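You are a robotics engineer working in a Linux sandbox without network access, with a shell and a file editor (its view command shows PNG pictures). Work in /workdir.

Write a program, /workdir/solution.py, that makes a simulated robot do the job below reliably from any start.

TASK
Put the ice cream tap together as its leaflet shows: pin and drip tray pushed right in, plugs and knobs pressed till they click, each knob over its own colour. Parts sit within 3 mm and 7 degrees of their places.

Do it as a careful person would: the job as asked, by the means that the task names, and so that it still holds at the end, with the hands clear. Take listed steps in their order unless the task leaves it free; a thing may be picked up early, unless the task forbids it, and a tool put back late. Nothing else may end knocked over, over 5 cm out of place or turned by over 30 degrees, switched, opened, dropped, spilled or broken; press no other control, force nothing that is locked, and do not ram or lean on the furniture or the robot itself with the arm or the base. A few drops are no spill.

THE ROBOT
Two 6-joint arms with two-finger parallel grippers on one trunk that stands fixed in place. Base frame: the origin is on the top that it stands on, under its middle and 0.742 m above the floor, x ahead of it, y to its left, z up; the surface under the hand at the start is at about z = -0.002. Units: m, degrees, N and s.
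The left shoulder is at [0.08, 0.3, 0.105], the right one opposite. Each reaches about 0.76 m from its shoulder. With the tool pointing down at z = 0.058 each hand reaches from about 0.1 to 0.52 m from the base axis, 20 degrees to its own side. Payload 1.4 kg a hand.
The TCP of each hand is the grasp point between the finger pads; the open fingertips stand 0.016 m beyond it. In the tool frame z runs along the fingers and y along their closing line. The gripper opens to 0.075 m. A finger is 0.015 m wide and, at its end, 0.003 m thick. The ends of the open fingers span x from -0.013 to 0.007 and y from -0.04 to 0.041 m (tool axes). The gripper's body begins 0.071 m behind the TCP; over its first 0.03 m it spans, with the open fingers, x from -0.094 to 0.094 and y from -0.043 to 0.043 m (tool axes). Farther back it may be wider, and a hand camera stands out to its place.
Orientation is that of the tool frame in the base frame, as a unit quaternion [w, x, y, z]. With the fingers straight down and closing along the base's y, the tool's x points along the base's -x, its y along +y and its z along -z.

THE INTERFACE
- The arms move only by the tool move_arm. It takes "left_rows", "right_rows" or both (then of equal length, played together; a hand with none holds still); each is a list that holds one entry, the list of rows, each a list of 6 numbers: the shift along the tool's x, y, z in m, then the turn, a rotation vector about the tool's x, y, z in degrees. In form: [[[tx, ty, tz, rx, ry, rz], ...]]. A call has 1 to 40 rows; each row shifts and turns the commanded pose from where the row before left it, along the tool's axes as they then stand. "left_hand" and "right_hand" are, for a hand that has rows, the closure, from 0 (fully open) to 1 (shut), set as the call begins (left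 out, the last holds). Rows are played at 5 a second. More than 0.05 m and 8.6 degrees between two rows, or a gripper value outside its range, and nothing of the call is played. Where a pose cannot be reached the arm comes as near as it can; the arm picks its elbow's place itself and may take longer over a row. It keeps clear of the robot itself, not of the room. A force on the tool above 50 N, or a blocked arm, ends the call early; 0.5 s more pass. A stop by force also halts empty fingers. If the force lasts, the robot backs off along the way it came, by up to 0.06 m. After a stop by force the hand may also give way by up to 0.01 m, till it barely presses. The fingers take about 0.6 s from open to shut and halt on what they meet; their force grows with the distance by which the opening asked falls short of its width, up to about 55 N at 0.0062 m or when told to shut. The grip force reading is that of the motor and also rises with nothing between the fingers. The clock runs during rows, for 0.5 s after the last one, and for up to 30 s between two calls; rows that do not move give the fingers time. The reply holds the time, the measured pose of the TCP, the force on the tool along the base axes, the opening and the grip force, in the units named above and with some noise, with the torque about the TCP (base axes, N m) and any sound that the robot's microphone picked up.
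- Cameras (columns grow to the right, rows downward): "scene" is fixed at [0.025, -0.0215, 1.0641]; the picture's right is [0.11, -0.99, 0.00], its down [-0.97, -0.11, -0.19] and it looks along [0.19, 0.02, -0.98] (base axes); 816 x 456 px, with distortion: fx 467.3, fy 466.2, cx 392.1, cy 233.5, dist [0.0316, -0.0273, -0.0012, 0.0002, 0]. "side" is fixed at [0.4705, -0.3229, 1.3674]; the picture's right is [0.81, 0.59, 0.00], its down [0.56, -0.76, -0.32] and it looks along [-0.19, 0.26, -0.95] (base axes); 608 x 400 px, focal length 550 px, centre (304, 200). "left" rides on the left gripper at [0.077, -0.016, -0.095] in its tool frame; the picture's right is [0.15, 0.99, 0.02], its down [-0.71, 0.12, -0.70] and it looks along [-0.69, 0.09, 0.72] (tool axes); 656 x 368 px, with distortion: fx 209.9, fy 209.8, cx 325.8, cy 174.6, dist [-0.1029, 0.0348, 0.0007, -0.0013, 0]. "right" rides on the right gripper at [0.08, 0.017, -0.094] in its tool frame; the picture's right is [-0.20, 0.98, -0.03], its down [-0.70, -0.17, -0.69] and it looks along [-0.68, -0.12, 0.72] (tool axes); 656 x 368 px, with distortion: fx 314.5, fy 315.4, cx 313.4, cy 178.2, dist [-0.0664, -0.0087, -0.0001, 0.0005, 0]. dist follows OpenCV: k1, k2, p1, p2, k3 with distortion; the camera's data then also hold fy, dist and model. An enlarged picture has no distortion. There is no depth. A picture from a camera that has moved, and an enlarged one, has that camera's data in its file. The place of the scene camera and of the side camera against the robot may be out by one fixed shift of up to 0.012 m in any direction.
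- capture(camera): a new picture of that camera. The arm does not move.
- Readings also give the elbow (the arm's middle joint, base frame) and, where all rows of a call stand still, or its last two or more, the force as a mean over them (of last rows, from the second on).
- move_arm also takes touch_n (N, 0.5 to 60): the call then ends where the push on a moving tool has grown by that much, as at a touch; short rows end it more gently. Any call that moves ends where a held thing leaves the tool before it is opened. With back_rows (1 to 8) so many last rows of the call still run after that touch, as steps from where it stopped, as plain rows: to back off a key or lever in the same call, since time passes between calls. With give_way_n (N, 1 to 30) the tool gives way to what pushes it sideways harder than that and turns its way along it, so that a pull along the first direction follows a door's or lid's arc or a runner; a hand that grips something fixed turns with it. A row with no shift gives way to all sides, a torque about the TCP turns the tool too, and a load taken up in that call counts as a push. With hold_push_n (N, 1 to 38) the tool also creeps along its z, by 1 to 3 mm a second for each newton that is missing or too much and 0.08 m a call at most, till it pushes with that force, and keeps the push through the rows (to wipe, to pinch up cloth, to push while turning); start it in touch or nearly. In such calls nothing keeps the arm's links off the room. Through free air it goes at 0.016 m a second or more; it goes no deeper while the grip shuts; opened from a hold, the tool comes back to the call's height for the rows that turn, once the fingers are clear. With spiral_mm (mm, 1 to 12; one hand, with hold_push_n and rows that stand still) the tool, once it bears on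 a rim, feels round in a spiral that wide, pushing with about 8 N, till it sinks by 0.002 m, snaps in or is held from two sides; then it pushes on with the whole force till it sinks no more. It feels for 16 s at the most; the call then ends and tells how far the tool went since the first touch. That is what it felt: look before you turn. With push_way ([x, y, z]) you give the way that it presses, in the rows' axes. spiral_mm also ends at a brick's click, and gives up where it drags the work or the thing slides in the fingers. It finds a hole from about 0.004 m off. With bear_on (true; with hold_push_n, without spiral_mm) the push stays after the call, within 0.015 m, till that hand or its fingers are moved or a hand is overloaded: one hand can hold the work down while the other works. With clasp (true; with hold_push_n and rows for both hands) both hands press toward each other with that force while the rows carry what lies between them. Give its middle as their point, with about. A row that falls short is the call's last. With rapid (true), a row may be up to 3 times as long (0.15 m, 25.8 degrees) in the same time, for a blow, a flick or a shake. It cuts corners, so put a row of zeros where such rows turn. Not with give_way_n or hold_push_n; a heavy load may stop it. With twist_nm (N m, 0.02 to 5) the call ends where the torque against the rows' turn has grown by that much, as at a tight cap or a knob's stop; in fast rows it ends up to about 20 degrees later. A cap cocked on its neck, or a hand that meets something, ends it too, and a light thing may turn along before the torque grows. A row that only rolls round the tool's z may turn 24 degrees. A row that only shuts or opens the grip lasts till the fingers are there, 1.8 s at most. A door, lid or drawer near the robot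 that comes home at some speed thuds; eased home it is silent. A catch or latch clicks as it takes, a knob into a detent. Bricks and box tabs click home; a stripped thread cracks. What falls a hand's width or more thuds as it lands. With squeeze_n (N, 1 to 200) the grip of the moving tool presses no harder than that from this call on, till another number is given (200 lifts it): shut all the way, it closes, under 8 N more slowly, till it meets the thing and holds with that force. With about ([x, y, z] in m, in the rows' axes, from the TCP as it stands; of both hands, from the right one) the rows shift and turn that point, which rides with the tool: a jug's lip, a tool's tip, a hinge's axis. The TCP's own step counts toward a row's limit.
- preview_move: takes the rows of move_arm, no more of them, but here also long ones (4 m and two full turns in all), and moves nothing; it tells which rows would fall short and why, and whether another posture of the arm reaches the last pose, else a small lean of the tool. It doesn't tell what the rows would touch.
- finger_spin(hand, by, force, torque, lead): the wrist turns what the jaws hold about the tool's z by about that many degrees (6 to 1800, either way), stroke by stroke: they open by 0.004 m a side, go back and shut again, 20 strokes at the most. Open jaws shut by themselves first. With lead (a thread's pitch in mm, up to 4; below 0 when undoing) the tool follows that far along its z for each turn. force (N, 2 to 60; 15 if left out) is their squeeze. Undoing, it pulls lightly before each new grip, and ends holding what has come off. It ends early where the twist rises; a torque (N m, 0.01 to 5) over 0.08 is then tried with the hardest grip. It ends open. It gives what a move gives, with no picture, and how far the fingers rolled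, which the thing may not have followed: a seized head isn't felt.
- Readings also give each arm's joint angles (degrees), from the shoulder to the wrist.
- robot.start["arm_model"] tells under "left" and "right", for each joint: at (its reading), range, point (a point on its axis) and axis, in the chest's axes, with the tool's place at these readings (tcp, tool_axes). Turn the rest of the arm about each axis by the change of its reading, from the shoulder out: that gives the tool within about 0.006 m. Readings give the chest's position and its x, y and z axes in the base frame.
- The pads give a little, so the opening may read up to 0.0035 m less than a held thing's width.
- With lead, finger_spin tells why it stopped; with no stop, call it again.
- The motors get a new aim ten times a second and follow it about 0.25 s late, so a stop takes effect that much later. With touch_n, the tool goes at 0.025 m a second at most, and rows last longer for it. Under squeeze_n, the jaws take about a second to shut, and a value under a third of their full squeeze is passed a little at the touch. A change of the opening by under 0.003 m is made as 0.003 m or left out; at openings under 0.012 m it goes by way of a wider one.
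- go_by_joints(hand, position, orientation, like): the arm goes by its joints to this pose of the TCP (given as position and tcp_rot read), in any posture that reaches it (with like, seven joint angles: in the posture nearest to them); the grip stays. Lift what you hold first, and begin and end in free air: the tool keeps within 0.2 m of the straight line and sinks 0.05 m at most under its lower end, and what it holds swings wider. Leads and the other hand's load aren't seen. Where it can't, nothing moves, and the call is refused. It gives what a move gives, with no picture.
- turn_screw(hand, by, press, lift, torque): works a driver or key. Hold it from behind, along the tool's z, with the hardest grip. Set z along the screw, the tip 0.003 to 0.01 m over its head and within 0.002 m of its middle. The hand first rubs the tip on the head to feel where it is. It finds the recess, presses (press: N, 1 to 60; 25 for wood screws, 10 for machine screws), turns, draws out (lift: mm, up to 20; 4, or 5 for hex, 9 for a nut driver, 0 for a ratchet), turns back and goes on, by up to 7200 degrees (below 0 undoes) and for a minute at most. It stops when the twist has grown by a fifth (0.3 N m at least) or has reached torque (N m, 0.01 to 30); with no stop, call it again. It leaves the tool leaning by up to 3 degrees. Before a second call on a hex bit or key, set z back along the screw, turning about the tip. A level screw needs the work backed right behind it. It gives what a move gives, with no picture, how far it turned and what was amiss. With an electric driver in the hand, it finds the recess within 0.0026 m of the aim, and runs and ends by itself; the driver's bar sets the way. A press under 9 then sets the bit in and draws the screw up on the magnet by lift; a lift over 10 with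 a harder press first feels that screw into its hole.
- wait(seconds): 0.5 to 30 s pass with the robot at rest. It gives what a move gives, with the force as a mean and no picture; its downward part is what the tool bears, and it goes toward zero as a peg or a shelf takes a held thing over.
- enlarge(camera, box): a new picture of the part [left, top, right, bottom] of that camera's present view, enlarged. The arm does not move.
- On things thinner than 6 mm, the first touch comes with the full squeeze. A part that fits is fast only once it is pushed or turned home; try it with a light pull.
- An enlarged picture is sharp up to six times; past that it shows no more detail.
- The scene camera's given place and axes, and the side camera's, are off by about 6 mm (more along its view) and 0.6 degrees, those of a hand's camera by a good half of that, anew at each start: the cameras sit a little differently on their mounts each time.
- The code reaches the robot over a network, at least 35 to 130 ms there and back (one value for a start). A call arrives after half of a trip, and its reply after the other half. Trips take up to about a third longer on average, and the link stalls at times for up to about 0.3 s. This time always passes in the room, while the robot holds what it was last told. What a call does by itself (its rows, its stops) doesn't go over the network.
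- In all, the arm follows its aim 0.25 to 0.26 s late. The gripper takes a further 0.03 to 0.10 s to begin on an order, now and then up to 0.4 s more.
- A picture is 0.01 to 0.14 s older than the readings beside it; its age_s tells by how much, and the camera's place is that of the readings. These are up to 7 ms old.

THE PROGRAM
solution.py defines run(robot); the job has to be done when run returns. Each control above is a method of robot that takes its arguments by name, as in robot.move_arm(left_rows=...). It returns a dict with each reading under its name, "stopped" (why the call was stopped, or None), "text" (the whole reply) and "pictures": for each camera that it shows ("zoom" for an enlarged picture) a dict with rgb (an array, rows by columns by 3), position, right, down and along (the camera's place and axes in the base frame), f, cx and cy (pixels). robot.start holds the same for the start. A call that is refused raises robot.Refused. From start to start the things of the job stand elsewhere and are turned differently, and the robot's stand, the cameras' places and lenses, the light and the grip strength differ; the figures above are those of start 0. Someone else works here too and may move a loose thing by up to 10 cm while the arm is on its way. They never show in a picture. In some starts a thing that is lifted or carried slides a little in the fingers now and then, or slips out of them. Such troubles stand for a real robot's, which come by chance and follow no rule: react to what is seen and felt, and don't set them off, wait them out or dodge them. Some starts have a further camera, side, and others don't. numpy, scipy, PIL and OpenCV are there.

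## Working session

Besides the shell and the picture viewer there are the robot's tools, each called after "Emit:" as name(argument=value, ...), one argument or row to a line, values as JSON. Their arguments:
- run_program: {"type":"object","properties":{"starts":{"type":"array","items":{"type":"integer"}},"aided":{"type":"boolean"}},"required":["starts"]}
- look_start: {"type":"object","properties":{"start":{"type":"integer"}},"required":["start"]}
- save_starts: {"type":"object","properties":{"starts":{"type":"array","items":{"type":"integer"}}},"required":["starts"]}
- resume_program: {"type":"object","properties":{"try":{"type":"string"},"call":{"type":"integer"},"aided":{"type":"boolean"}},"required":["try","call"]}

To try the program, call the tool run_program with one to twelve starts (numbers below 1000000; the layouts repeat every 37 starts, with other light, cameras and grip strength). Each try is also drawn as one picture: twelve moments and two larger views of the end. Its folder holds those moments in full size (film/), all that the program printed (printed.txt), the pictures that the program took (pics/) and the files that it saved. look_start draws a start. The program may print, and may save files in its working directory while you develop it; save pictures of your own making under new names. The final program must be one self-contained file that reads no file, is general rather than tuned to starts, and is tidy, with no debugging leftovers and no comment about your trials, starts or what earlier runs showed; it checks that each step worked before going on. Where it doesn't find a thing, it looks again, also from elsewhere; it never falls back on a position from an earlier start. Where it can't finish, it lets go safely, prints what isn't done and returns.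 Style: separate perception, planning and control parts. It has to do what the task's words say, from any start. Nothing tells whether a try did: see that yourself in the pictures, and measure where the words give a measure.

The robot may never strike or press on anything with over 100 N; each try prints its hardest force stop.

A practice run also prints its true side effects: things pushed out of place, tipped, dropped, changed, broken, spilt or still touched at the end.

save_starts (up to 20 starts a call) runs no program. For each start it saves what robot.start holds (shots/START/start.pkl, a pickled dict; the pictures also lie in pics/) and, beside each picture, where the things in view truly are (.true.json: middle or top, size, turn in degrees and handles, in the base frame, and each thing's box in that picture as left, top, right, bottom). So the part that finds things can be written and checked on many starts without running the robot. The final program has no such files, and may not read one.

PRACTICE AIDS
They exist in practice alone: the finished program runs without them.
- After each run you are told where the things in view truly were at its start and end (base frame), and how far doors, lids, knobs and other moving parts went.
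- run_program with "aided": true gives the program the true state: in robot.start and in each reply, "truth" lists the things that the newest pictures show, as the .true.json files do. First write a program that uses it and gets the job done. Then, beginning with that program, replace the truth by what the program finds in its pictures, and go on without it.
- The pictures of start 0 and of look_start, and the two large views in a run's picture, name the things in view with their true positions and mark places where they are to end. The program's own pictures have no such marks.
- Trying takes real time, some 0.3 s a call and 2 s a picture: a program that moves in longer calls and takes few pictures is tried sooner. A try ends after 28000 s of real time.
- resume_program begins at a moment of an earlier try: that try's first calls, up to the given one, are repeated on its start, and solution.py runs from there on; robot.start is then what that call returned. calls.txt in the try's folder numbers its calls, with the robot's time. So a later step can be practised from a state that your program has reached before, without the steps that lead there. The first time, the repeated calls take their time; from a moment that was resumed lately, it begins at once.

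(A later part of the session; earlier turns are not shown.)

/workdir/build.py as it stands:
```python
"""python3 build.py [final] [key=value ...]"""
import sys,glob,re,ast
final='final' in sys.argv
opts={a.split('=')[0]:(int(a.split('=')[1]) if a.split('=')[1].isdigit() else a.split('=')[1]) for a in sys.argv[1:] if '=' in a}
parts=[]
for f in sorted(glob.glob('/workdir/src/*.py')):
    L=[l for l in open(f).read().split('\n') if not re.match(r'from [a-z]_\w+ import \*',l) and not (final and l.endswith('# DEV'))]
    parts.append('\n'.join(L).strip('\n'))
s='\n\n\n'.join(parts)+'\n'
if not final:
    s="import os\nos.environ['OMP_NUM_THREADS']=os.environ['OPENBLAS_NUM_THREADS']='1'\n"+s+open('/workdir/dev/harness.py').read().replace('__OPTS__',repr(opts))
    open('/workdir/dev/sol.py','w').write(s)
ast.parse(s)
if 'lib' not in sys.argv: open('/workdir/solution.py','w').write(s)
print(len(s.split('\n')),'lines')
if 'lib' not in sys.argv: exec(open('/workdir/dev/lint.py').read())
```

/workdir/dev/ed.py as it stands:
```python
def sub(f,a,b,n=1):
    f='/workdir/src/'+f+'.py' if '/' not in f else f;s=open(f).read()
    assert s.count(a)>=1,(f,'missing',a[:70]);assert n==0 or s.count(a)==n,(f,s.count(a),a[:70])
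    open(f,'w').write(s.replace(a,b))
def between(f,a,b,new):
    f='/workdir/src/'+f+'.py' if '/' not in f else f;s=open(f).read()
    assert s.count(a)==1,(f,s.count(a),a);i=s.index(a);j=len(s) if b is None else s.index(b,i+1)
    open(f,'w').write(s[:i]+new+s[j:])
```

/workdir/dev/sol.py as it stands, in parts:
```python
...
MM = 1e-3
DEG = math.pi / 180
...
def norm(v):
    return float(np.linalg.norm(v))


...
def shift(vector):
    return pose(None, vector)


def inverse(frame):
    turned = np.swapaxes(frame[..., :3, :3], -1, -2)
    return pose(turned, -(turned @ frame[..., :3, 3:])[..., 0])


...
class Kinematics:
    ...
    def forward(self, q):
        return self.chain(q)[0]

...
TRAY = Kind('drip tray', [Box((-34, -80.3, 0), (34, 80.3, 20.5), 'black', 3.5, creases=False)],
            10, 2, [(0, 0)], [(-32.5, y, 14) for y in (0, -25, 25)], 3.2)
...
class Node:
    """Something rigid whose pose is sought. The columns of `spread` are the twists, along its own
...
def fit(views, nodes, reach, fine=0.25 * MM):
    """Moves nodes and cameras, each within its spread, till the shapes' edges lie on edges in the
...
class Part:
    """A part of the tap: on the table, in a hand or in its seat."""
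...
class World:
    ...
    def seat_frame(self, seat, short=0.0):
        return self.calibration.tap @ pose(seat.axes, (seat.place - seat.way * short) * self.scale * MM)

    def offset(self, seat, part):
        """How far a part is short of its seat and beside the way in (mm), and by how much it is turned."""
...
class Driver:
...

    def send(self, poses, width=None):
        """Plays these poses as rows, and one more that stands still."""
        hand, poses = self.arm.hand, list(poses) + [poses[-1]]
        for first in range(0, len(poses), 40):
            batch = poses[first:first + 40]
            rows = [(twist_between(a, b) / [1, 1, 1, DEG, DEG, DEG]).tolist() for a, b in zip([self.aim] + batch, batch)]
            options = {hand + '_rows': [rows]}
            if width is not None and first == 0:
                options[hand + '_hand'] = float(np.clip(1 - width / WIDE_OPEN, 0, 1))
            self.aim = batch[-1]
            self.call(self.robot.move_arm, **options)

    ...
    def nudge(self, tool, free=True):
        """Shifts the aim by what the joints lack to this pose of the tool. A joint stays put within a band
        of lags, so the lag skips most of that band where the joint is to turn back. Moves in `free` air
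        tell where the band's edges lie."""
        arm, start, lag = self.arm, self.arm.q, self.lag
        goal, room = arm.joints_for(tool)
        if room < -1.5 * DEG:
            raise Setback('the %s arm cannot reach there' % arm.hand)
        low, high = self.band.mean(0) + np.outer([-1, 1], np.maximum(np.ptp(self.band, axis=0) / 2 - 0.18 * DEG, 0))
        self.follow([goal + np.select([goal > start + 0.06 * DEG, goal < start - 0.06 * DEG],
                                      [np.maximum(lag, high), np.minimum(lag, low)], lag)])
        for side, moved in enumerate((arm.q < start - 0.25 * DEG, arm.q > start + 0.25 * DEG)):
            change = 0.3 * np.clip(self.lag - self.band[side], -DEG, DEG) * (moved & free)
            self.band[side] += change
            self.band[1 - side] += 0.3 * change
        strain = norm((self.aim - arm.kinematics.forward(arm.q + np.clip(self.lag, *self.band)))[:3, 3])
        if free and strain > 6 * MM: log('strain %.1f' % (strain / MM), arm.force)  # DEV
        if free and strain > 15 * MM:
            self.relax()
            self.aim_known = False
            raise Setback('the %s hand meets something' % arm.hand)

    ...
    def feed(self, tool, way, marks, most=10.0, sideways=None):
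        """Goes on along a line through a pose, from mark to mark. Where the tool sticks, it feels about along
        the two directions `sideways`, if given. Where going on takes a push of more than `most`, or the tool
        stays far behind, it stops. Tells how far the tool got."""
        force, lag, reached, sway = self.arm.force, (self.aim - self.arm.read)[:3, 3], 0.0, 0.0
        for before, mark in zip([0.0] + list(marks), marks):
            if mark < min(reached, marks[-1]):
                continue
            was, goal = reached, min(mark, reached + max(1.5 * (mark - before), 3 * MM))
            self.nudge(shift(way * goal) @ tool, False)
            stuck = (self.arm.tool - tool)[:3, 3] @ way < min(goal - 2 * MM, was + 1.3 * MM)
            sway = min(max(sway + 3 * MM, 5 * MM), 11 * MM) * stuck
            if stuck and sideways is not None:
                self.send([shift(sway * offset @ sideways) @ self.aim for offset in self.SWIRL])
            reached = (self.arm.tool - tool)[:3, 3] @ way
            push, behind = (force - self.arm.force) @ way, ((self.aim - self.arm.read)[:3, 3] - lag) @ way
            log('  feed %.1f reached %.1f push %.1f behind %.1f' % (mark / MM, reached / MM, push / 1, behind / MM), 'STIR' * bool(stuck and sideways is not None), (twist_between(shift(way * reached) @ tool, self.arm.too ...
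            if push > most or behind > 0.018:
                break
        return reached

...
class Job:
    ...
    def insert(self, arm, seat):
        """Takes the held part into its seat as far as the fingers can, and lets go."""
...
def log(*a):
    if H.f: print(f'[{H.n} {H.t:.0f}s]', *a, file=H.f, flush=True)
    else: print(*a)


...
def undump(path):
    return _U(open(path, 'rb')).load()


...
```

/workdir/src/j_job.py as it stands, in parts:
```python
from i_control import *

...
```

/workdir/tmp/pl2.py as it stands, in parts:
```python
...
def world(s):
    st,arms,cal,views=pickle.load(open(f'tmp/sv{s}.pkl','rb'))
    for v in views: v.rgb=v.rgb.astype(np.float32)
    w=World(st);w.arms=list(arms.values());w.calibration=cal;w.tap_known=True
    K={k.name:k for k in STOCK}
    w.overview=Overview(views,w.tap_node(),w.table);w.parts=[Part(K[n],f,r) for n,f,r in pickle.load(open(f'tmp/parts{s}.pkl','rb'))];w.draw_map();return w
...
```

```bash
cd /workdir && cat src/g_world.py
```

```text
from f_table import *

# ======================================================================================
# Perception: all that is known of the bench, and how new pictures change it
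# ======================================================================================

PINCH = shift(10 * MM * EZ)
SURE = 0.52
FOOT = np.array([0.037, 0.1, 0.056])


def slip_between(before, after):
    """By how much a part has slid and turned at the pads between two of its poses in a hand."""
    slip = twist_between(inverse(before) @ PINCH, inverse(after) @ PINCH)
    return np.array([norm(slip[:3]), norm(slip[3:])])


def least_support(kind):
    """How well pictures must bear a part out for it to count as seen. Bare metal has edges all over."""
    return 0.4 if kind.colour is None else 0.27


class World:
    def __init__(self, start):
        self.arms = [Arm(hand, start) for hand in HANDS]
        self.calibration = Calibration(self.arms)
        self.shapes, self.flavours, self.tap_known = tap_shapes(), None, False
        self.parts, self.overview, self.mishaps = [], None, []
        self.clutter, self.covered = np.zeros(MAP_SHAPE, np.float32), np.ones(MAP_SHAPE, bool)

    @property
    def table(self):
        return self.calibration.state[2]

    @property
    def scale(self):
        return self.calibration.scale

    def other(self, arm):
        return self.arms[arm is self.arms[0]]

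    def on_tap(self, points):
        return apply(self.calibration.tap, np.asarray(points, float) * self.scale * MM)

    def way(self, seat):
        return self.calibration.tap[:3, :3] @ seat.way

    def seat_frame(self, seat, short=0.0):
        return self.calibration.tap @ pose(seat.axes, (seat.place - seat.way * short) * self.scale * MM)

    def offset(self, seat, part):
        """How far a part is short of its seat and beside the way in (mm), and by how much it is turned."""
        frame = inverse(self.calibration.tap) @ part.frame
        home = pose(seat.axes, seat.place)
        miss = apply(frame, seat.lead * self.scale * MM) / (self.scale * MM) - apply(home, seat.lead)
        axis = 2 if part.kind.fold > 2 else 0
        turned = angle_between(frame[:3, axis], home[:3, axis])
        return -miss @ seat.way, norm(np.cross(miss, seat.way)), max(turned, angle_between(frame[:3, 2], home[:3, 2]))

    def loose(self, kind):
        return [part for part in self.parts if part.kind is kind and part.seat is None and part.in_hand is None]

    def tap_node(self, traced=False):
        return Node(self.calibration.tap, shapes=self.shapes, scale=self.scale, traced=traced)

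    def part_nodes(self, without=None):
        return [part.node(self.scale) for part in self.parts if part is not without]

    def blockers(self, without=None):
        return [self.tap_node()] + self.part_nodes(without)

    def note(self, reply):
        for arm in self.arms:
            before = arm.q
            arm.note(reply)
            self.calibration.travelled(arm, norm(arm.q - before))
            if arm.held:
                arm.held.frame = arm.tool @ arm.held.in_hand

    def heights(self, without=None):
        """The height of everything over the table, but for one part and for what the hands hold."""
        heights = self.clutter.copy()
        heights[footprint(ring(np.arange(12) * math.pi / 6) * 0.06)] = 0.03
        heights[footprint(self.on_tap(BASE))] = PLATE * MM * self.tap_known
        nodes = [self.tap_node()] * self.tap_known
        parts = [part for part in self.parts if part is not without and part.in_hand is None]
        nodes += [part.node(self.scale) for part in parts]
        if not any(part.kind is PIN and part.seat for part in self.parts):
            nodes += [Node(part.frame, shapes=LEVER_BERTH, scale=self.scale) for part in parts if part.kind is LEVER and part.seat]
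        for node in nodes:
            centre, radius = ball_around(tuple(node.shapes))
            centre = apply(node.frame, centre * self.scale * MM)
            cells = np.argwhere(footprint(centre + corners((-1, -1, 0), (1, 1, 0)) * radius * self.scale * MM))
            eye = centre * [1, 1, 0] + EZ * (self.table + 20)
            tops = 20 * (1 - first_hit([node], eye, place_of(cells, self.table) - eye))
            np.maximum.at(heights, tuple(cells.T), tops)
        return heights

    # The tap and the arms

    def learn_cameras(self, views):
        for arm in self.arms:
            own = [view for view in views if view.arm is arm]
            arm.white = colour_cast(own)
            for view in own:
                view.rgb /= arm.white.astype(np.float32)
            self.calibration.set_bracket(arm, find_bracket(arm, own))

    def sight_tap(self, view, frame, play, blockers=()):
        """How well a view bears out the tap near this pose, and the sighting. Valves and plugs that are
        home count as marks of the tap."""
        view.anchor(play)
        nodes, move = [Node(frame, shapes=self.shapes, scale=self.scale), *blockers], frame @ inverse(self.calibration.tap)
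        for part in self.parts:
            if part.kind in (VALVE, PLUG) and part.seat and part.seat.done:
                spread = np.array([0.25, 0.25, 0.5, 0, 0, 0]) * MM
                nodes.append(Node(move @ self.seat_frame(part.seat), spread, part.kind.shapes, self.scale))
            else:
                nodes.append(Part(part.kind, move @ part.frame if part.seat else part.frame).node(self.scale))
        fit([view], nodes, min(play, 5 * MM), 0.3 * MM)
        points = sum(node.points for node in nodes)
        support = sum(node.support * node.points for node in nodes) / points if points > 50 else 0.0
        if points > 50: log('  tap', view.arm.hand, round(support, 2), points, (self.calibration.miss(self.calibration.state, view.sighting(nodes[0])) / [MM, MM, MM, DEG, DEG, DEG]).round(1))  # DEV
        return support, view.sighting(nodes[0])

    def seek_tap(self, view, rough):
        """The sighting of the tap in a view from a camera that may be tilted by several degrees, or None."""
        top, best = apply(rough, TOP * self.scale * MM * EZ), (SURE, None)
        for tilt in [0 * EZ, *(4 * DEG * ring(np.arange(6) * math.pi / 3)), *(8 * DEG * ring(np.arange(10) * math.pi / 5))]:
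            found = self.sight_tap(view, turned_about(rough, rot(tilt), top), 20 * MM)
            best = max(best, found, key=lambda option: option[0])
            if best[0] > SURE + 0.1:
                break
        return best[1]

    def absorb(self, sightings, rounds=2):
        """Refines the calibration; the parts in the tap go with the tap."""
        before = self.calibration.tap
        self.calibration.absorb(sightings, rounds)
        self.carry_with_tap(before)

    def carry_with_tap(self, before):
        for part in self.parts:
            if part.seat:
                part.frame = self.calibration.tap @ inverse(before) @ part.frame

    def match_tap(self, view):
        """The tap's rough pose from its edges in one view, sought around where it stood. It may be None."""
        tap, best = self.calibration.tap, (0.3, None)
        for x, y in itertools.product((-0.07, 0, 0.07), repeat=2):
            middle = self.on_tap((0, 0, TOP - 10)) + [x, y, 0]
            if not view.shows(view.project(middle), 20):
                continue
            matcher = Matcher(view, middle, 0.05, 0.16, 3 * MM)
            for turn in np.arange(-35, 36, 7) * DEG:
                node = Node(shift([x, y, 0]) @ tap @ spin(turn), shapes=self.shapes, scale=self.scale)
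                score, move = matcher.best(node)
                if score > best[0]:
                    best = score, shift(view.on_level(view.project(middle + move), middle[2]) - middle) @ node.frame
        return best[1]

    def find_tap(self, views, moved=True):
        """Finds the tap wherever it stands. Tells whether it was seen."""
        sightings, frame = [], None
        for view in views:
            view.anchor()
            rough = None if self.overview else spot_tap(view, self.table, self.scale)
            if rough is None and self.tap_known:
                rough = frame if self.overview and len(sightings) > 1 else self.match_tap(view)
            found = None if rough is None else self.seek_tap(view, rough)
            if found:
                sightings, frame = sightings + [found], rough
        if sightings and moved:
            before = self.calibration.tap
            self.calibration.state[[0, 1, 3]] = *frame[:2, 3], heading(frame[:3, 0])
            self.calibration.loosen_tap(0.05)
            self.carry_with_tap(before)
            self.tap_known = True
        self.absorb(sightings, 6)
        return bool(sightings)

    def track_tap(self, views, play, least, blockers=()):
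        """Refines the calibration by the views that bear the tap out by `least`. Gives the arm of each."""
        found = [self.sight_tap(view, self.calibration.tap, play, blockers) for view in views]
        sightings = [sighting for support, sighting in found if support > least]
        if self.overview and sightings and min(map(self.calibration.slip, sightings)) > 2.5 * MM:
            self.calibration.loosen_tap(0.01)
        self.absorb(sightings, 2 + 2 * (len(views) > 2))
        for view in views:
            view.anchor()
        return [sighting[0] for sighting in sightings]

    def read_labels(self, views):
        """The flavours of the three labels from left to right, or None where the views leave it open."""
        likes, blockers = np.zeros((3, 3)), self.blockers()
        spots = np.array([(FRONT - 1, y, TOP - 24.3 + z) for y in range(-20, 21, 4) for z in (-11, -8, 8, 11)])
        for view, (row, y) in itertools.product(views, enumerate(ROWS)):
            points, eye = self.on_tap(spots + EY * y), view.camera.frame[:3, 3]
            pixels = view.project(points)
            shown = view.shows(pixels) & (first_hit(blockers + view.gripper, eye, points - eye) > 1)
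            if unit(points[0] - eye) @ self.calibration.tap[:3, 0] > 0.25:
                likes[row] += [np.mean(likeness(sample(view.rgb, pixels), flavour) * shown) for flavour in FLAVOURS]
        rated = sorted((likes[range(3), order].sum(), order) for order in itertools.permutations(range(3)))
        if rated[-1][0] > 1.3 * rated[-2][0] + 0.3:
            self.flavours = [FLAVOURS[k] for k in rated[-1][1]]
            self.shapes = tap_shapes(self.flavours)
        return self.flavours

    # The table

    def take_stock(self, views):
        """Starts afresh with the loose parts that a round of views shows. Gives those known before."""
        untouched, former = self.overview is None, [part for part in self.parts if not part.seat]
        self.overview = Overview(views, self.tap_node(), self.table)
        self.parts = [part for part in self.parts if part.seat]
        for kind in STOCK:
            wanted = self.missing(kind)
            if wanted:
                rests = [0] if kind is LEVER and untouched else range(len(kind.rests))
                self.parts += find_parts(self.overview, kind, wanted, self.scale, self.explained(3 * MM), rests)[:wanted]
        self.draw_map()
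        return former

    def missing(self, kind):
        return STOCK[kind] - sum(part.kind is kind for part in self.parts)

    def explained(self, margin):
        mask = footprint(self.on_tap(BASE), margin)
        for arm in self.arms:
            mask |= footprint(arm.kinematics.base + corners(-FOOT, FOOT), margin)
        for part in self.parts:
            mask |= footprint(part.skin(self.scale), margin)
        return mask

    def draw_map(self):
        self.clutter, self.covered = self.overview.heights(self.explained(13 * MM))
        for arm in self.arms:
            foot = footprint(arm.kinematics.base + ring(np.arange(12) * math.pi / 6) * [0.08, 0.14, 0])
            self.clutter[foot] = np.minimum(self.clutter[foot], 0.02)

    def recognise(self, kind, views, place, radius, expected=None):
        """The part of this kind that close views show near a place on the table, or None."""
        blockers = self.blockers(expected)
        part = match_part(kind, views, np.array([*place[:2], self.table]), radius, self.scale, blockers,
                          range(len(kind.rests)))
        if expected:
            same = refine_part(expected, views, self.scale, blockers, 5 * MM)
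            part = same if same.evidence > part.evidence - (12 if expected.support > 0.6 else 3) else part
        log('recognise', kind.name, round(part.support, 2), round(part.frame[2, 2], 1), part.middle(self.scale), expected and (round(same.support, 2), (twist_between(expected.frame, part.frame) / [MM, MM, MM, DEG, DEG, DEG]).round(1)))  # DEV
        show('rec', views, [part.node(self.scale, [])] + blockers)  # DEV
        return part if part.support > 0.4 else None

    # Parts in a hand and in the tap

    def drop(self, arm):
        """Takes the part that has left a hand to lie on the table below it."""
        part, arm.held = arm.held, None
        part.frame, part.in_hand = shift(EZ * (self.table - part.skin(self.scale)[:, 2].min())) @ part.frame, None

    def likely_slips(self, views):
        """The few slides and turns between the pads that best explain views of a held part."""
        part, tool = views[0].arm.held, views[0].tool
        slides = np.array([(x, 0, z) for x in np.arange(-24, 25, 1.5) for z in np.arange(-24, 25, 1.5)]) * MM
        tilts = np.arange(-90, 91, 5) * DEG
        matchers = [Matcher(view, part.middle(self.scale), 0.03, part.kind.radius * MM, MM) for view in views]
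        matchers[0].hide(views[0].gripper[:3])
        scores = -0.1 * np.abs(tilts)[:, None] - 3 * np.linalg.norm(slides, axis=1)
        for row, tilt in zip(scores, tilts):
            frame = tool.frame @ PINCH @ pose(rot_about(1, tilt)) @ inverse(PINCH) @ part.in_hand
            node = Node(frame, shapes=part.kind.shapes, scale=self.scale)
            row += sum(matcher.rate(node, self.blockers(part), slides @ tool.frame[:3, :3].T) for matcher in matchers)
        peaks = np.argwhere(scores == ndimage.maximum_filter(scores.reshape(len(tilts), 33, 33), 5).reshape(scores.shape))
        return [pose(rot_about(1, tilts[i]), slides[j]) for i, j in peaks[np.argsort(-scores[tuple(peaks.T)])[:5]]]

    def fit_held(self, views, in_hand, slack, reach, slip=np.eye(4)):
        """The held part's node, fitted from this pose in the hand after a slip."""
        part = views[0].arm.held
        for view in views:
            view.anchor(0.5 * MM * (len(views) > 1))
        spread = np.array([4 * MM, 0.7 * MM, 4 * MM, 2 * DEG, 8 * DEG, 2 * DEG]) * (0.4 if part.kind is TRAY else 1)
        grip = Node(PINCH @ slip, spread * slack, parent=views[0].tool)
        roll = [0, 0, 0, 0, 0, 10 * DEG * slack * (part.kind is LEVER)]
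        held = Node(inverse(PINCH) @ in_hand, roll, part.kind.shapes, self.scale, parent=grip)
        held.shaded = True
        fit(views, [held, self.tap_node(len(views) > 1)] + self.part_nodes(part), reach)
        return held

    def watch_held(self, views, slack):
        """Refines how the part lies in the hand that took the first view. `slack` (1 at most) is how
        unsure that is. Tells whether the views show the part, unless it is hidden in them."""
        arm = views[0].arm
        part, back = arm.held, inverse(arm.tool_at(views[0].q))
        fits = [self.fit_held(views, part.in_hand, slack, (3 + 4 * slack) * MM), self.fit_held(views, part.in_hand, 1, 10 * MM)]
        if fits[0].points < 12:
            return True
        if fits[0].support < 0.6:
            fits += [self.fit_held(views, part.in_hand, 1, 3 * MM, slip) for slip in self.likely_slips(views)]
        best = max(fits, key=lambda node: node.evidence + 4 * (node is fits[0])
                   - 0.4 * (slip_between(part.in_hand, back @ node.frame) / [MM, DEG]).sum())
        if slack == 1 and len(views) > 1 and part.kind.fold in (1, ROUND):
            twin = self.fit_held(views, back @ best.frame @ part.kind.twin(self.scale), 1, 5 * MM)
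            log('twin', part.kind.name, round(best.evidence), round(twin.evidence))  # DEV
            best = twin if twin.evidence > best.evidence + 25 else best
        log('held', round(best.support, 2), best.points, (twist_between(inverse(PINCH), inverse(PINCH) @ inverse(arm.tool_at(views[0].q)) @ best.frame @ inverse(part.in_hand)) / [MM, MM, MM, DEG, DEG, DEG]).round(1), np.round([n.evidence for n in fits]))  # DEV
        show('held', views, [best, self.tap_node(len(views) > 1)] + self.part_nodes(part))  # DEV
        seen = best.support > least_support(part.kind)
        if seen:
            part.in_hand = back @ best.frame
            part.frame = arm.tool @ part.in_hand
        return seen

    def watch_seated(self, seat, views):
        """Refines where a part sits that was put in its seat. Tells whether the views show it."""
        part, best = seat.part, None
        way, short = self.way(seat), self.offset(seat, seat.part)[0]
        home = min(self.seat_frame(seat) @ part.kind.turns, key=lambda frame: norm(frame - part.frame))
        guesses = [(home, 0.35)] + [(shift(way * advance * self.scale * MM) @ part.frame, 1.0)
                                    for advance in sorted(np.arange(short, -8 - 24 * (part.kind is LEVER), -5), key=abs)[:14]]
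        blockers = self.blockers(part)
        for frame, play in guesses:
            spread = np.column_stack([np.diag([1.5 * MM] * 3 + [3 * DEG] * 3) * play, np.r_[way @ frame[:3, :3] * 0.01, 0, 0, 0]])
            node = Node(frame, spread, part.kind.shapes, self.scale)
            node.shaded = part.kind is TRAY
            fit(views, [node] + blockers, 4 * MM)
            if best is None or node.support > best.support + 0.01:
                best = node
        seen = best.support > least_support(part.kind)
        if seen:
            part.frame = best.frame
        log('seated', round(best.support, 2), best.points, np.array(self.offset(seat, part)) / [1, 1, DEG])  # DEV
        show('seated', views, [best] + blockers)  # DEV
        return seen
```

```bash
cd /workdir && cat dev/harness.py | head -150; cat dev/sum.sh; cat dev/lg.sh; ls dev; ls runs | tail -15; du -sh runs; df -h . | tail -1
```

```text
# ---- DEV harness ----
import pickle, os, sys, time, traceback, types, gzip
np.set_printoptions(precision=3, suppress=True, linewidth=220)
H = types.SimpleNamespace(n=0, t=0.0, f=None, t0=time.time(), pics=0, opts=__OPTS__, seats=0)


def log(*a):
    if H.f: print(f'[{H.n} {H.t:.0f}s]', *a, file=H.f, flush=True)
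    else: print(*a)


class _P(pickle.Pickler):
    def persistent_id(self, o):
        if isinstance(o, Kind): return ('kind', o.name)
        if isinstance(o, Wrapped): return ('robot', 0)
        if isinstance(o, type) and globals().get(o.__name__) is o and o.__module__ == World.__module__: return ('cls', o.__name__)
        return None
    def reducer_override(self, o):
        if isinstance(o, np.ndarray) and o.dtype == np.float32 and o.ndim == 3 and o.shape[2] == 3 and o.size > 50000:
            return np.asarray, (o.astype(np.float16), 'float32')
        return NotImplemented


class _U(pickle.Unpickler):
    def persistent_load(self, k):
        return {x.name: x for x in STOCK}[k[1]] if k[0] == 'kind' else None if k[0] == 'robot' else globals()[k[1]]


def dump(tag, o):
    if H.f:
        with open(f'dbg/{H.n:04d}_{tag}.pkl', 'wb') as f: _P(f).dump(o)


def undump(path):
    return _U(open(path, 'rb')).load()


def slim(world):
    w = copy.copy(world)
    if w.overview: w.overview = types.SimpleNamespace(blockers=w.overview.blockers)
    return w


def checkpoint(job):
    o = job.world.overview
    job.world.overview = slim(job.world).overview
    job.at = H.t
    dump('ck', job)
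    job.world.overview = o
    log('CHECKPOINT real %.0f cpu %.0f pics %d' % (time.time() - H.t0, time.process_time(), H.pics))
    if H.seats >= H.opts.get('stop', 999) or H.t > H.opts.get('tmax', 2600): raise SystemExit
    H.seats += 1


def show(tag, views, nodes):
    if not H.f and not H.opts.get('show'): return
    out = []
    for view in views:
        im = np.ascontiguousarray(np.clip(view.rgb[..., ::-1], 0, 255).astype(np.uint8))
        for node in nodes:
            if node.traced:
                t = Trace(view, node, nodes, 1.2 * MM)
                if len(t.points): t.measure(0.4 * MM)
                for p, f in zip(t.pixels, t.fit): cv2.circle(im, tuple(int(x) for x in p * 16), 22, (0, 255, 0) if f > .25 else (0, 0, 255), -1, cv2.LINE_AA, 4)
        out.append(cv2.resize(im, None, fx=480 / im.shape[0], fy=480 / im.shape[0], interpolation=cv2.INTER_AREA)[:480])
    cv2.imwrite(f'dbg/{H.n:04d}_{tag}.jpg' if H.f else H.opts['show'], np.hstack(out))


def show_map(world):
    h = world.heights()
    im = cv2.applyColorMap(np.clip(h / .28 * 255, 0, 255).astype(np.uint8), cv2.COLORMAP_TURBO)
    im[h < .002] = 225; im[(h < .002) & world.covered] = 170
    cv2.imwrite(f'dbg/{H.n:04d}_map.png' if H.f else 'tmp/m.png', im[60:368, 72:580][::-1, ::-1])


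class Wrapped:
    def __init__(self, robot):
        self.robot, self.start, self.Refused = robot, robot.start, robot.Refused
        self.calls = open('dbg/calls.txt', 'w')

    def __getattr__(self, name):
        def call(**k):
            r = getattr(self.robot, name)(**k)
            H.n += 1; H.t = r.get('t', H.t); H.pics += name in ('enlarge', 'capture')
            print(H.n, name, r['text'].replace('\n', ' | '), file=self.calls, flush=True)
            extra = {a: b for a, b in r.items() if not a.startswith(('left_', 'right_', 'chest', 'left joints', 'right joints')) and a not in ('t', 'text', 'pictures') and b}
            if extra: log('!!', name, extra)
            return r
        return call


def _spied(name):
    plain = getattr(World, name)
    def spy(self, *a, **k):
        if H.opts.get('spy', 1): dump(name, (slim(self), a, k))
        return plain(self, *a, **k)
    setattr(World, name, spy)


for _name in ('recognise', 'watch_held', 'watch_seated'): _spied(_name)
_run = run


def run(robot):
    cv2.setNumThreads(1)
    os.makedirs('dbg', exist_ok=True)
    H.f, H.t0, robot = open('dbg/log.txt', 'w'), time.time(), Wrapped(robot)
    try:
        if H.opts.get('resume') and robot.start['t'] > 1:
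            paths = ['/workdir/runs/%03d_start%d/dbg/%04d_ck.pkl' % tuple(map(int, p.split(':'))) for p in H.opts['resume'].split(',')]
            job, path = min(((undump(p), p) for p in paths), key=lambda jp: sum(norm(a.read[:3, 3] - robot.start[a.hand + '_position']) for a in jp[0].world.arms) if 'left_position' in robot.start else abs(getattr(jp[0], 'at', 0) - robot.start['t']))
            H.n = 0 + int(os.path.basename(path)[:4])
            log('resumed', path, robot.start['t'], list(robot.start))
            for d in job.drivers.values(): d.robot = robot
            job.robot = robot
            for old, new in zip(sum(job.steps, []), sum(leaflet_steps(job.world.flavours), [])):
                old.__dict__.update({k: v for k, v in new.__dict__.items() if k not in old.__dict__ or k not in ('part', 'done', 'clicked')})
            if 'left_position' in robot.start: job.world.note(robot.start)
            try:
                job.assemble(); job.finish()
            except Setback as e:
                job.note_setback(e)
                if H.opts.get('go', 1): job.work()
        else:
            _run(robot)
    except SystemExit:
        pass
    except Exception:
        log(traceback.format_exc()); print(traceback.format_exc().strip().split("\n")[-1])
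    log('END real %.0f cpu %.0f pics %d' % (time.time() - H.t0, time.process_time(), H.pics))
#!/bin/bash
# sum.sh run : one line per start
for d in /workdir/runs/$(printf %03d $1)_start*; do echo "== ${d##*_}: $(grep -c 'picked' $d/dbg/log.txt) picks, $(grep -c "heard" $d/dbg/log.txt) sounds"; grep "SETBACK\|FINISH\|END\|Error\|thud" $d/dbg/log.txt | cut -c1-170; done
#!/bin/bash
# lg.sh run start [from] [to]
awk -v a=${3:-0} -v b=${4:-99999} '{n=substr($1,2)+0; if(substr($1,1,1)!="[" || (n>=a && n<=b)) print}' /workdir/runs/$(printf %03d $1)_start$2/dbg/log.txt | grep -v "${SKIP:-  feed\|  tap \|travel\|CHECKP\|\] cal}" | sed 's/  */ /g; s/\[ /[/g; s/array//g; s/np.float64//g' | cut -c1-${W:-170}
__pycache__
basic.py
ed.py
harness.py
lg.sh
lint.py
m.py
mont.py
off.py
resurvey.py
sf.py
shapefit.py
sol.py
sum.sh
sv.py
t_boards.py
t_far.py
t_held.py
t_held2.py
t_lever.py
t_rec.py
t_ring.py
t_way.py
tri.py
vis.py
020_start5
020_start7
020_start9
021_start0
021_start1
021_start10
021_start11
021_start12
021_start13
021_start19
021_start2
021_start4
021_start6
021_start7
021_start8
19G	runs
/dev/vda        252G   21G   61G  26% /
```

```bash
cd /workdir && cat > /tmp/e1.py <<'E'
import sys; sys.path.insert(0,'/workdir/dev')
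from ed import *
sub('i_control', '''    def send(self, poses, width=None):''', '''    @property
    def strain(self):
        """How far the aim lies beyond the tool, apart from what the joints' friction explains."""
        return (self.aim - self.arm.kinematics.forward(self.arm.q + np.clip(self.lag, *self.band)))[:3, 3]

    def send(self, poses, width=None):''')
sub('i_control', '''        strain = norm((self.aim - arm.kinematics.forward(arm.q + np.clip(self.lag, *self.band)))[:3, 3])
        if free and strain > 6 * MM: log('strain %.1f' % (strain / MM), arm.force)  # DEV
        if free and strain > 15 * MM:''', '''        if free and norm(self.strain) > 6 * MM: log('strain %.1f' % (norm(self.strain) / MM), arm.force)  # DEV
        if free and norm(self.strain) > 15 * MM:''')
sub('i_control', '''force, lag, reached, sway = self.arm.force, (self.aim - self.arm.read)[:3, 3], 0.0, 0.0''', '''force, strain, reached, sway = self.arm.force, self.strain, 0.0, 0.0''')
sub('i_control', '''((self.aim - self.arm.read)[:3, 3] - lag) @ way''', '''(self.strain - strain) @ way''')
sub('i_control', '''behind > 0.018''', '''behind > 15 * MM''')
E
python3 /tmp/e1.py && python3 build.py lib
cat > dev/t_tray.py <<'E'
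import sys, glob; sys.path.insert(0,'/workdir/dev')
from sol import *
import sol
for p in sorted(glob.glob('/workdir/runs/02[01]_*/dbg/*_watch_seated.pkl')):
    n = int(os.path.basename(p)[:4])
    if n < 500: continue
    try: world, (seat, views), kw = undump(p)
    except Exception as e: print(p, e); continue
    if seat.kind is not TRAY: continue
    part = seat.part
    way, short = world.way(seat), world.offset(seat, seat.part)[0]
    home = min(world.seat_frame(seat) @ part.kind.turns, key=lambda frame: norm(frame - part.frame))
    blockers = world.blockers(part)
    out = []
    for frame, sp in [(home, [1.5*.35]*3+[3*.35]*3), (home, [1.5,1.5,.3,.3,.3,1.5])] + [(shift(way * a * world.scale * MM) @ part.frame, sp) for sp in ([1.5]*3+[3]*3,) for a in sorted(np.arange(short, -8, -5), key=abs)[:14]]:
        spread = np.column_stack([np.diag(np.array(sp) * [MM,MM,MM,DEG,DEG,DEG]), np.r_[way @ frame[:3, :3] * 0.01, 0, 0, 0]])
        node = Node(frame, spread, part.kind.shapes, world.scale); node.shaded = True
        fit(views, [node] + blockers, 4 * MM)
        f = inverse(world.calibration.tap) @ node.frame
        o = world.offset(seat, Part(TRAY, node.frame))
        out.append((node.support, node.evidence, node.points, (f[:3,3]/MM/world.scale - seat.place).round(1), round(o[2]/DEG,1)))
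    print(p[14:], len(views), round(short))
    for o in out[:2] + sorted(out[2:], key=lambda o: -o[0])[:1]: print('    %.2f %4.0f %d' % o[:3], *o[3:])
E
timeout 550 python3 dev/t_tray.py 2>&1 | tail -90
```

```text
2949 lines
    0.16  -84 126 [0.7 1.3 0.1] 0.1
    0.59  207 195 [-42.2  -1.4   0.3] 0.6
020_start9/dbg/1116_watch_seated.pkl 2 42
    0.17 -120 185 [ 3.   0.  -0.2] 0.1
    0.16 -121 185 [ 2.9  0.1 -0.1] 0.1
    0.38   40 171 [-41.1  -2.   -1.1] 2.3
020_start9/dbg/1142_watch_seated.pkl 2 41
    0.59  172 159 [ 3.3  0.2 -1.1] 0.4
    0.38   36 156 [ 2.1 -0.1 -0.4] 0.4
    0.64  204 159 [ 4.6 -2.1 -1.7] 1.3
021_start0/dbg/0934_watch_seated.pkl 2 42
    0.27  -28 121 [ 6.3 -0.4 -0.1] 0.4
    0.27  -25 121 [ 6.  -0.8 -0. ] 0.1
    0.70  297 197 [-42.1   1.3   0.7] 0.5
021_start0/dbg/0941_watch_seated.pkl 2 42
    0.17  -68 112 [ 4.7  0.1 -0.2] 0.3
    0.18  -64 111 [ 4.5 -0.2 -0. ] 0.1
    0.62  201 173 [-40.   -1.6   0.8] 0.6
021_start0/dbg/0968_watch_seated.pkl 2 40
    0.70  165 111 [ 0.9 -0.4 -0.2] 0.2
    0.71  170 111 [ 0.9 -0.7 -0. ] 0.0
    0.75  184 110 [ 0.8 -1.2  1. ] 0.4
021_start1/dbg/1238_watch_seated.pkl 2 41
    0.10  -95 107 [6.1 0.  0. ] 0.2
    0.10  -97 106 [6.2 0.2 0. ] 0.0
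    0.55  163 175 [-41.   -1.9   0.4] 1.3
021_start1/dbg/1244_watch_seated.pkl 2 41
    0.22  -46 108 [ 5.  -0.4  0. ] 0.5
    0.25  -33 108 [ 5.3 -0.7  0. ] 0.4
    0.61  215 183 [-38.6  -1.3   0.5] 0.7
021_start1/dbg/1272_watch_seated.pkl 2 39
    0.59  113 103 [ 1.  -0.2  0.1] 0.4
    0.60  115 104 [ 1.1 -0.6 -0. ] 0.0
    0.67  145 104 [ 1.  -2.1  0.9] 0.4
021_start10/dbg/0931_watch_seated.pkl 2 41
    0.18  -69 118 [ 5.1  0.1 -0.1] 0.2
    0.16  -82 120 [ 4.4  0.6 -0.1] 0.5
    0.63  209 167 [-41.4   2.2   0.3] 0.5
021_start10/dbg/0938_watch_seated.pkl 2 41
    0.21  -49 111 [ 4.2 -0.1 -0.1] 0.5
    0.20  -54 112 [ 4.1 -0.3 -0. ] 0.2
    0.57  176 178 [-40.6   2.4  -1.1] 0.8
021_start10/dbg/0964_watch_seated.pkl 2 41
    0.74  186 107 [ 1.  -0.2  0. ] 0.5
    0.73  179 107 [ 1.  -0.4 -0. ] 0.1
    0.81  213 105 [ 1.2  1.8 -0.6] 1.5
021_start13/dbg/1490_watch_seated.pkl 2 42
    0.21  -44 98 [4.3 0.1 0.1] 0.4
    0.21  -44 98 [4.  0.3 0. ] 0.7
    0.69  241 161 [-41.3  -0.7   0.4] 0.9
021_start13/dbg/1498_watch_seated.pkl 2 41
    0.28  -18 109 [ 4.6 -0.1  0.1] 0.4
    0.27  -23 109 [ 4.7 -0.   0. ] 0.3
    0.62  220 181 [-42.5  -1.   -0.8] 0.8
021_start13/dbg/1527_watch_seated.pkl 2 42
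    0.76  190 105 [0.9 0.2 0.2] 0.1
    0.75  184 105 [1.  0.2 0.1] 0.2
    0.75  185 105 [ 1.1 -0.2 -0.4] 1.0
021_start19/dbg/1118_watch_seated.pkl 2 41
    0.23  -49 130 [ 4.6 -0.1  0.1] 0.5
    0.22  -57 130 [ 4.8 -0.6  0. ] 0.3
    0.73  349 215 [-41.2  -2.    0.3] 1.3
021_start19/dbg/1124_watch_seated.pkl 2 41
    0.33    5 191 [ 9.1 -0.1 -0.5] 0.4
    0.30  -17 189 [ 8.7 -0.4 -0.2] 0.2
    0.47   98 174 [-34.8  -2.7  -0.3] 0.8
021_start19/dbg/1148_watch_seated.pkl 2 35
    0.59  172 161 [ 3.4 -0.  -1.2] 0.4
    0.37   32 158 [ 1.7  0.4 -0.5] 0.6
    0.66  224 161 [ 3.7 -4.  -1.3] 0.1
021_start19/dbg/1160_watch_seated.pkl 2 -4
    0.60  184 163 [ 3.  -0.1 -0.9] 0.1
    0.52  126 162 [ 2.3 -0.7 -0.7] 0.5
    0.65  214 163 [ 2.9 -4.1 -1. ] 0.3
021_start19/dbg/1221_watch_seated.pkl 2 -3
    0.62  220 184 [ 2.1 -0.2 -0.2] 0.8
    0.57  186 184 [ 1.7 -0.4 -0. ] 0.2
    0.55  169 185 [-1.  -2.6  0.4] 3.0
021_start6/dbg/1060_watch_seated.pkl 2 36
    0.19  -64 115 [ 5.2  0.1 -0.1] 0.3
    0.19  -63 115 [ 5.   0.6 -0. ] 0.0
    0.61  192 163 [-36.5   4.3   1.1] 0.4
021_start6/dbg/1067_watch_seated.pkl 2 36
    0.39   32 115 [ 5.4  0.2 -0.1] 0.3
    0.36   17 116 [ 5.3  0.4 -0.1] 0.1
    0.71  257 165 [-34.5   2.1  -1.1] 0.4
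021_start6/dbg/1094_watch_seated.pkl 2 34
    0.80  206 104 [ 1.  -0.1 -0.1] 0.3
    0.79  202 104 [ 0.9 -0.1 -0. ] 0.0
    0.83  216 102 [ 1.1  2.2 -1.2] 1.3
```

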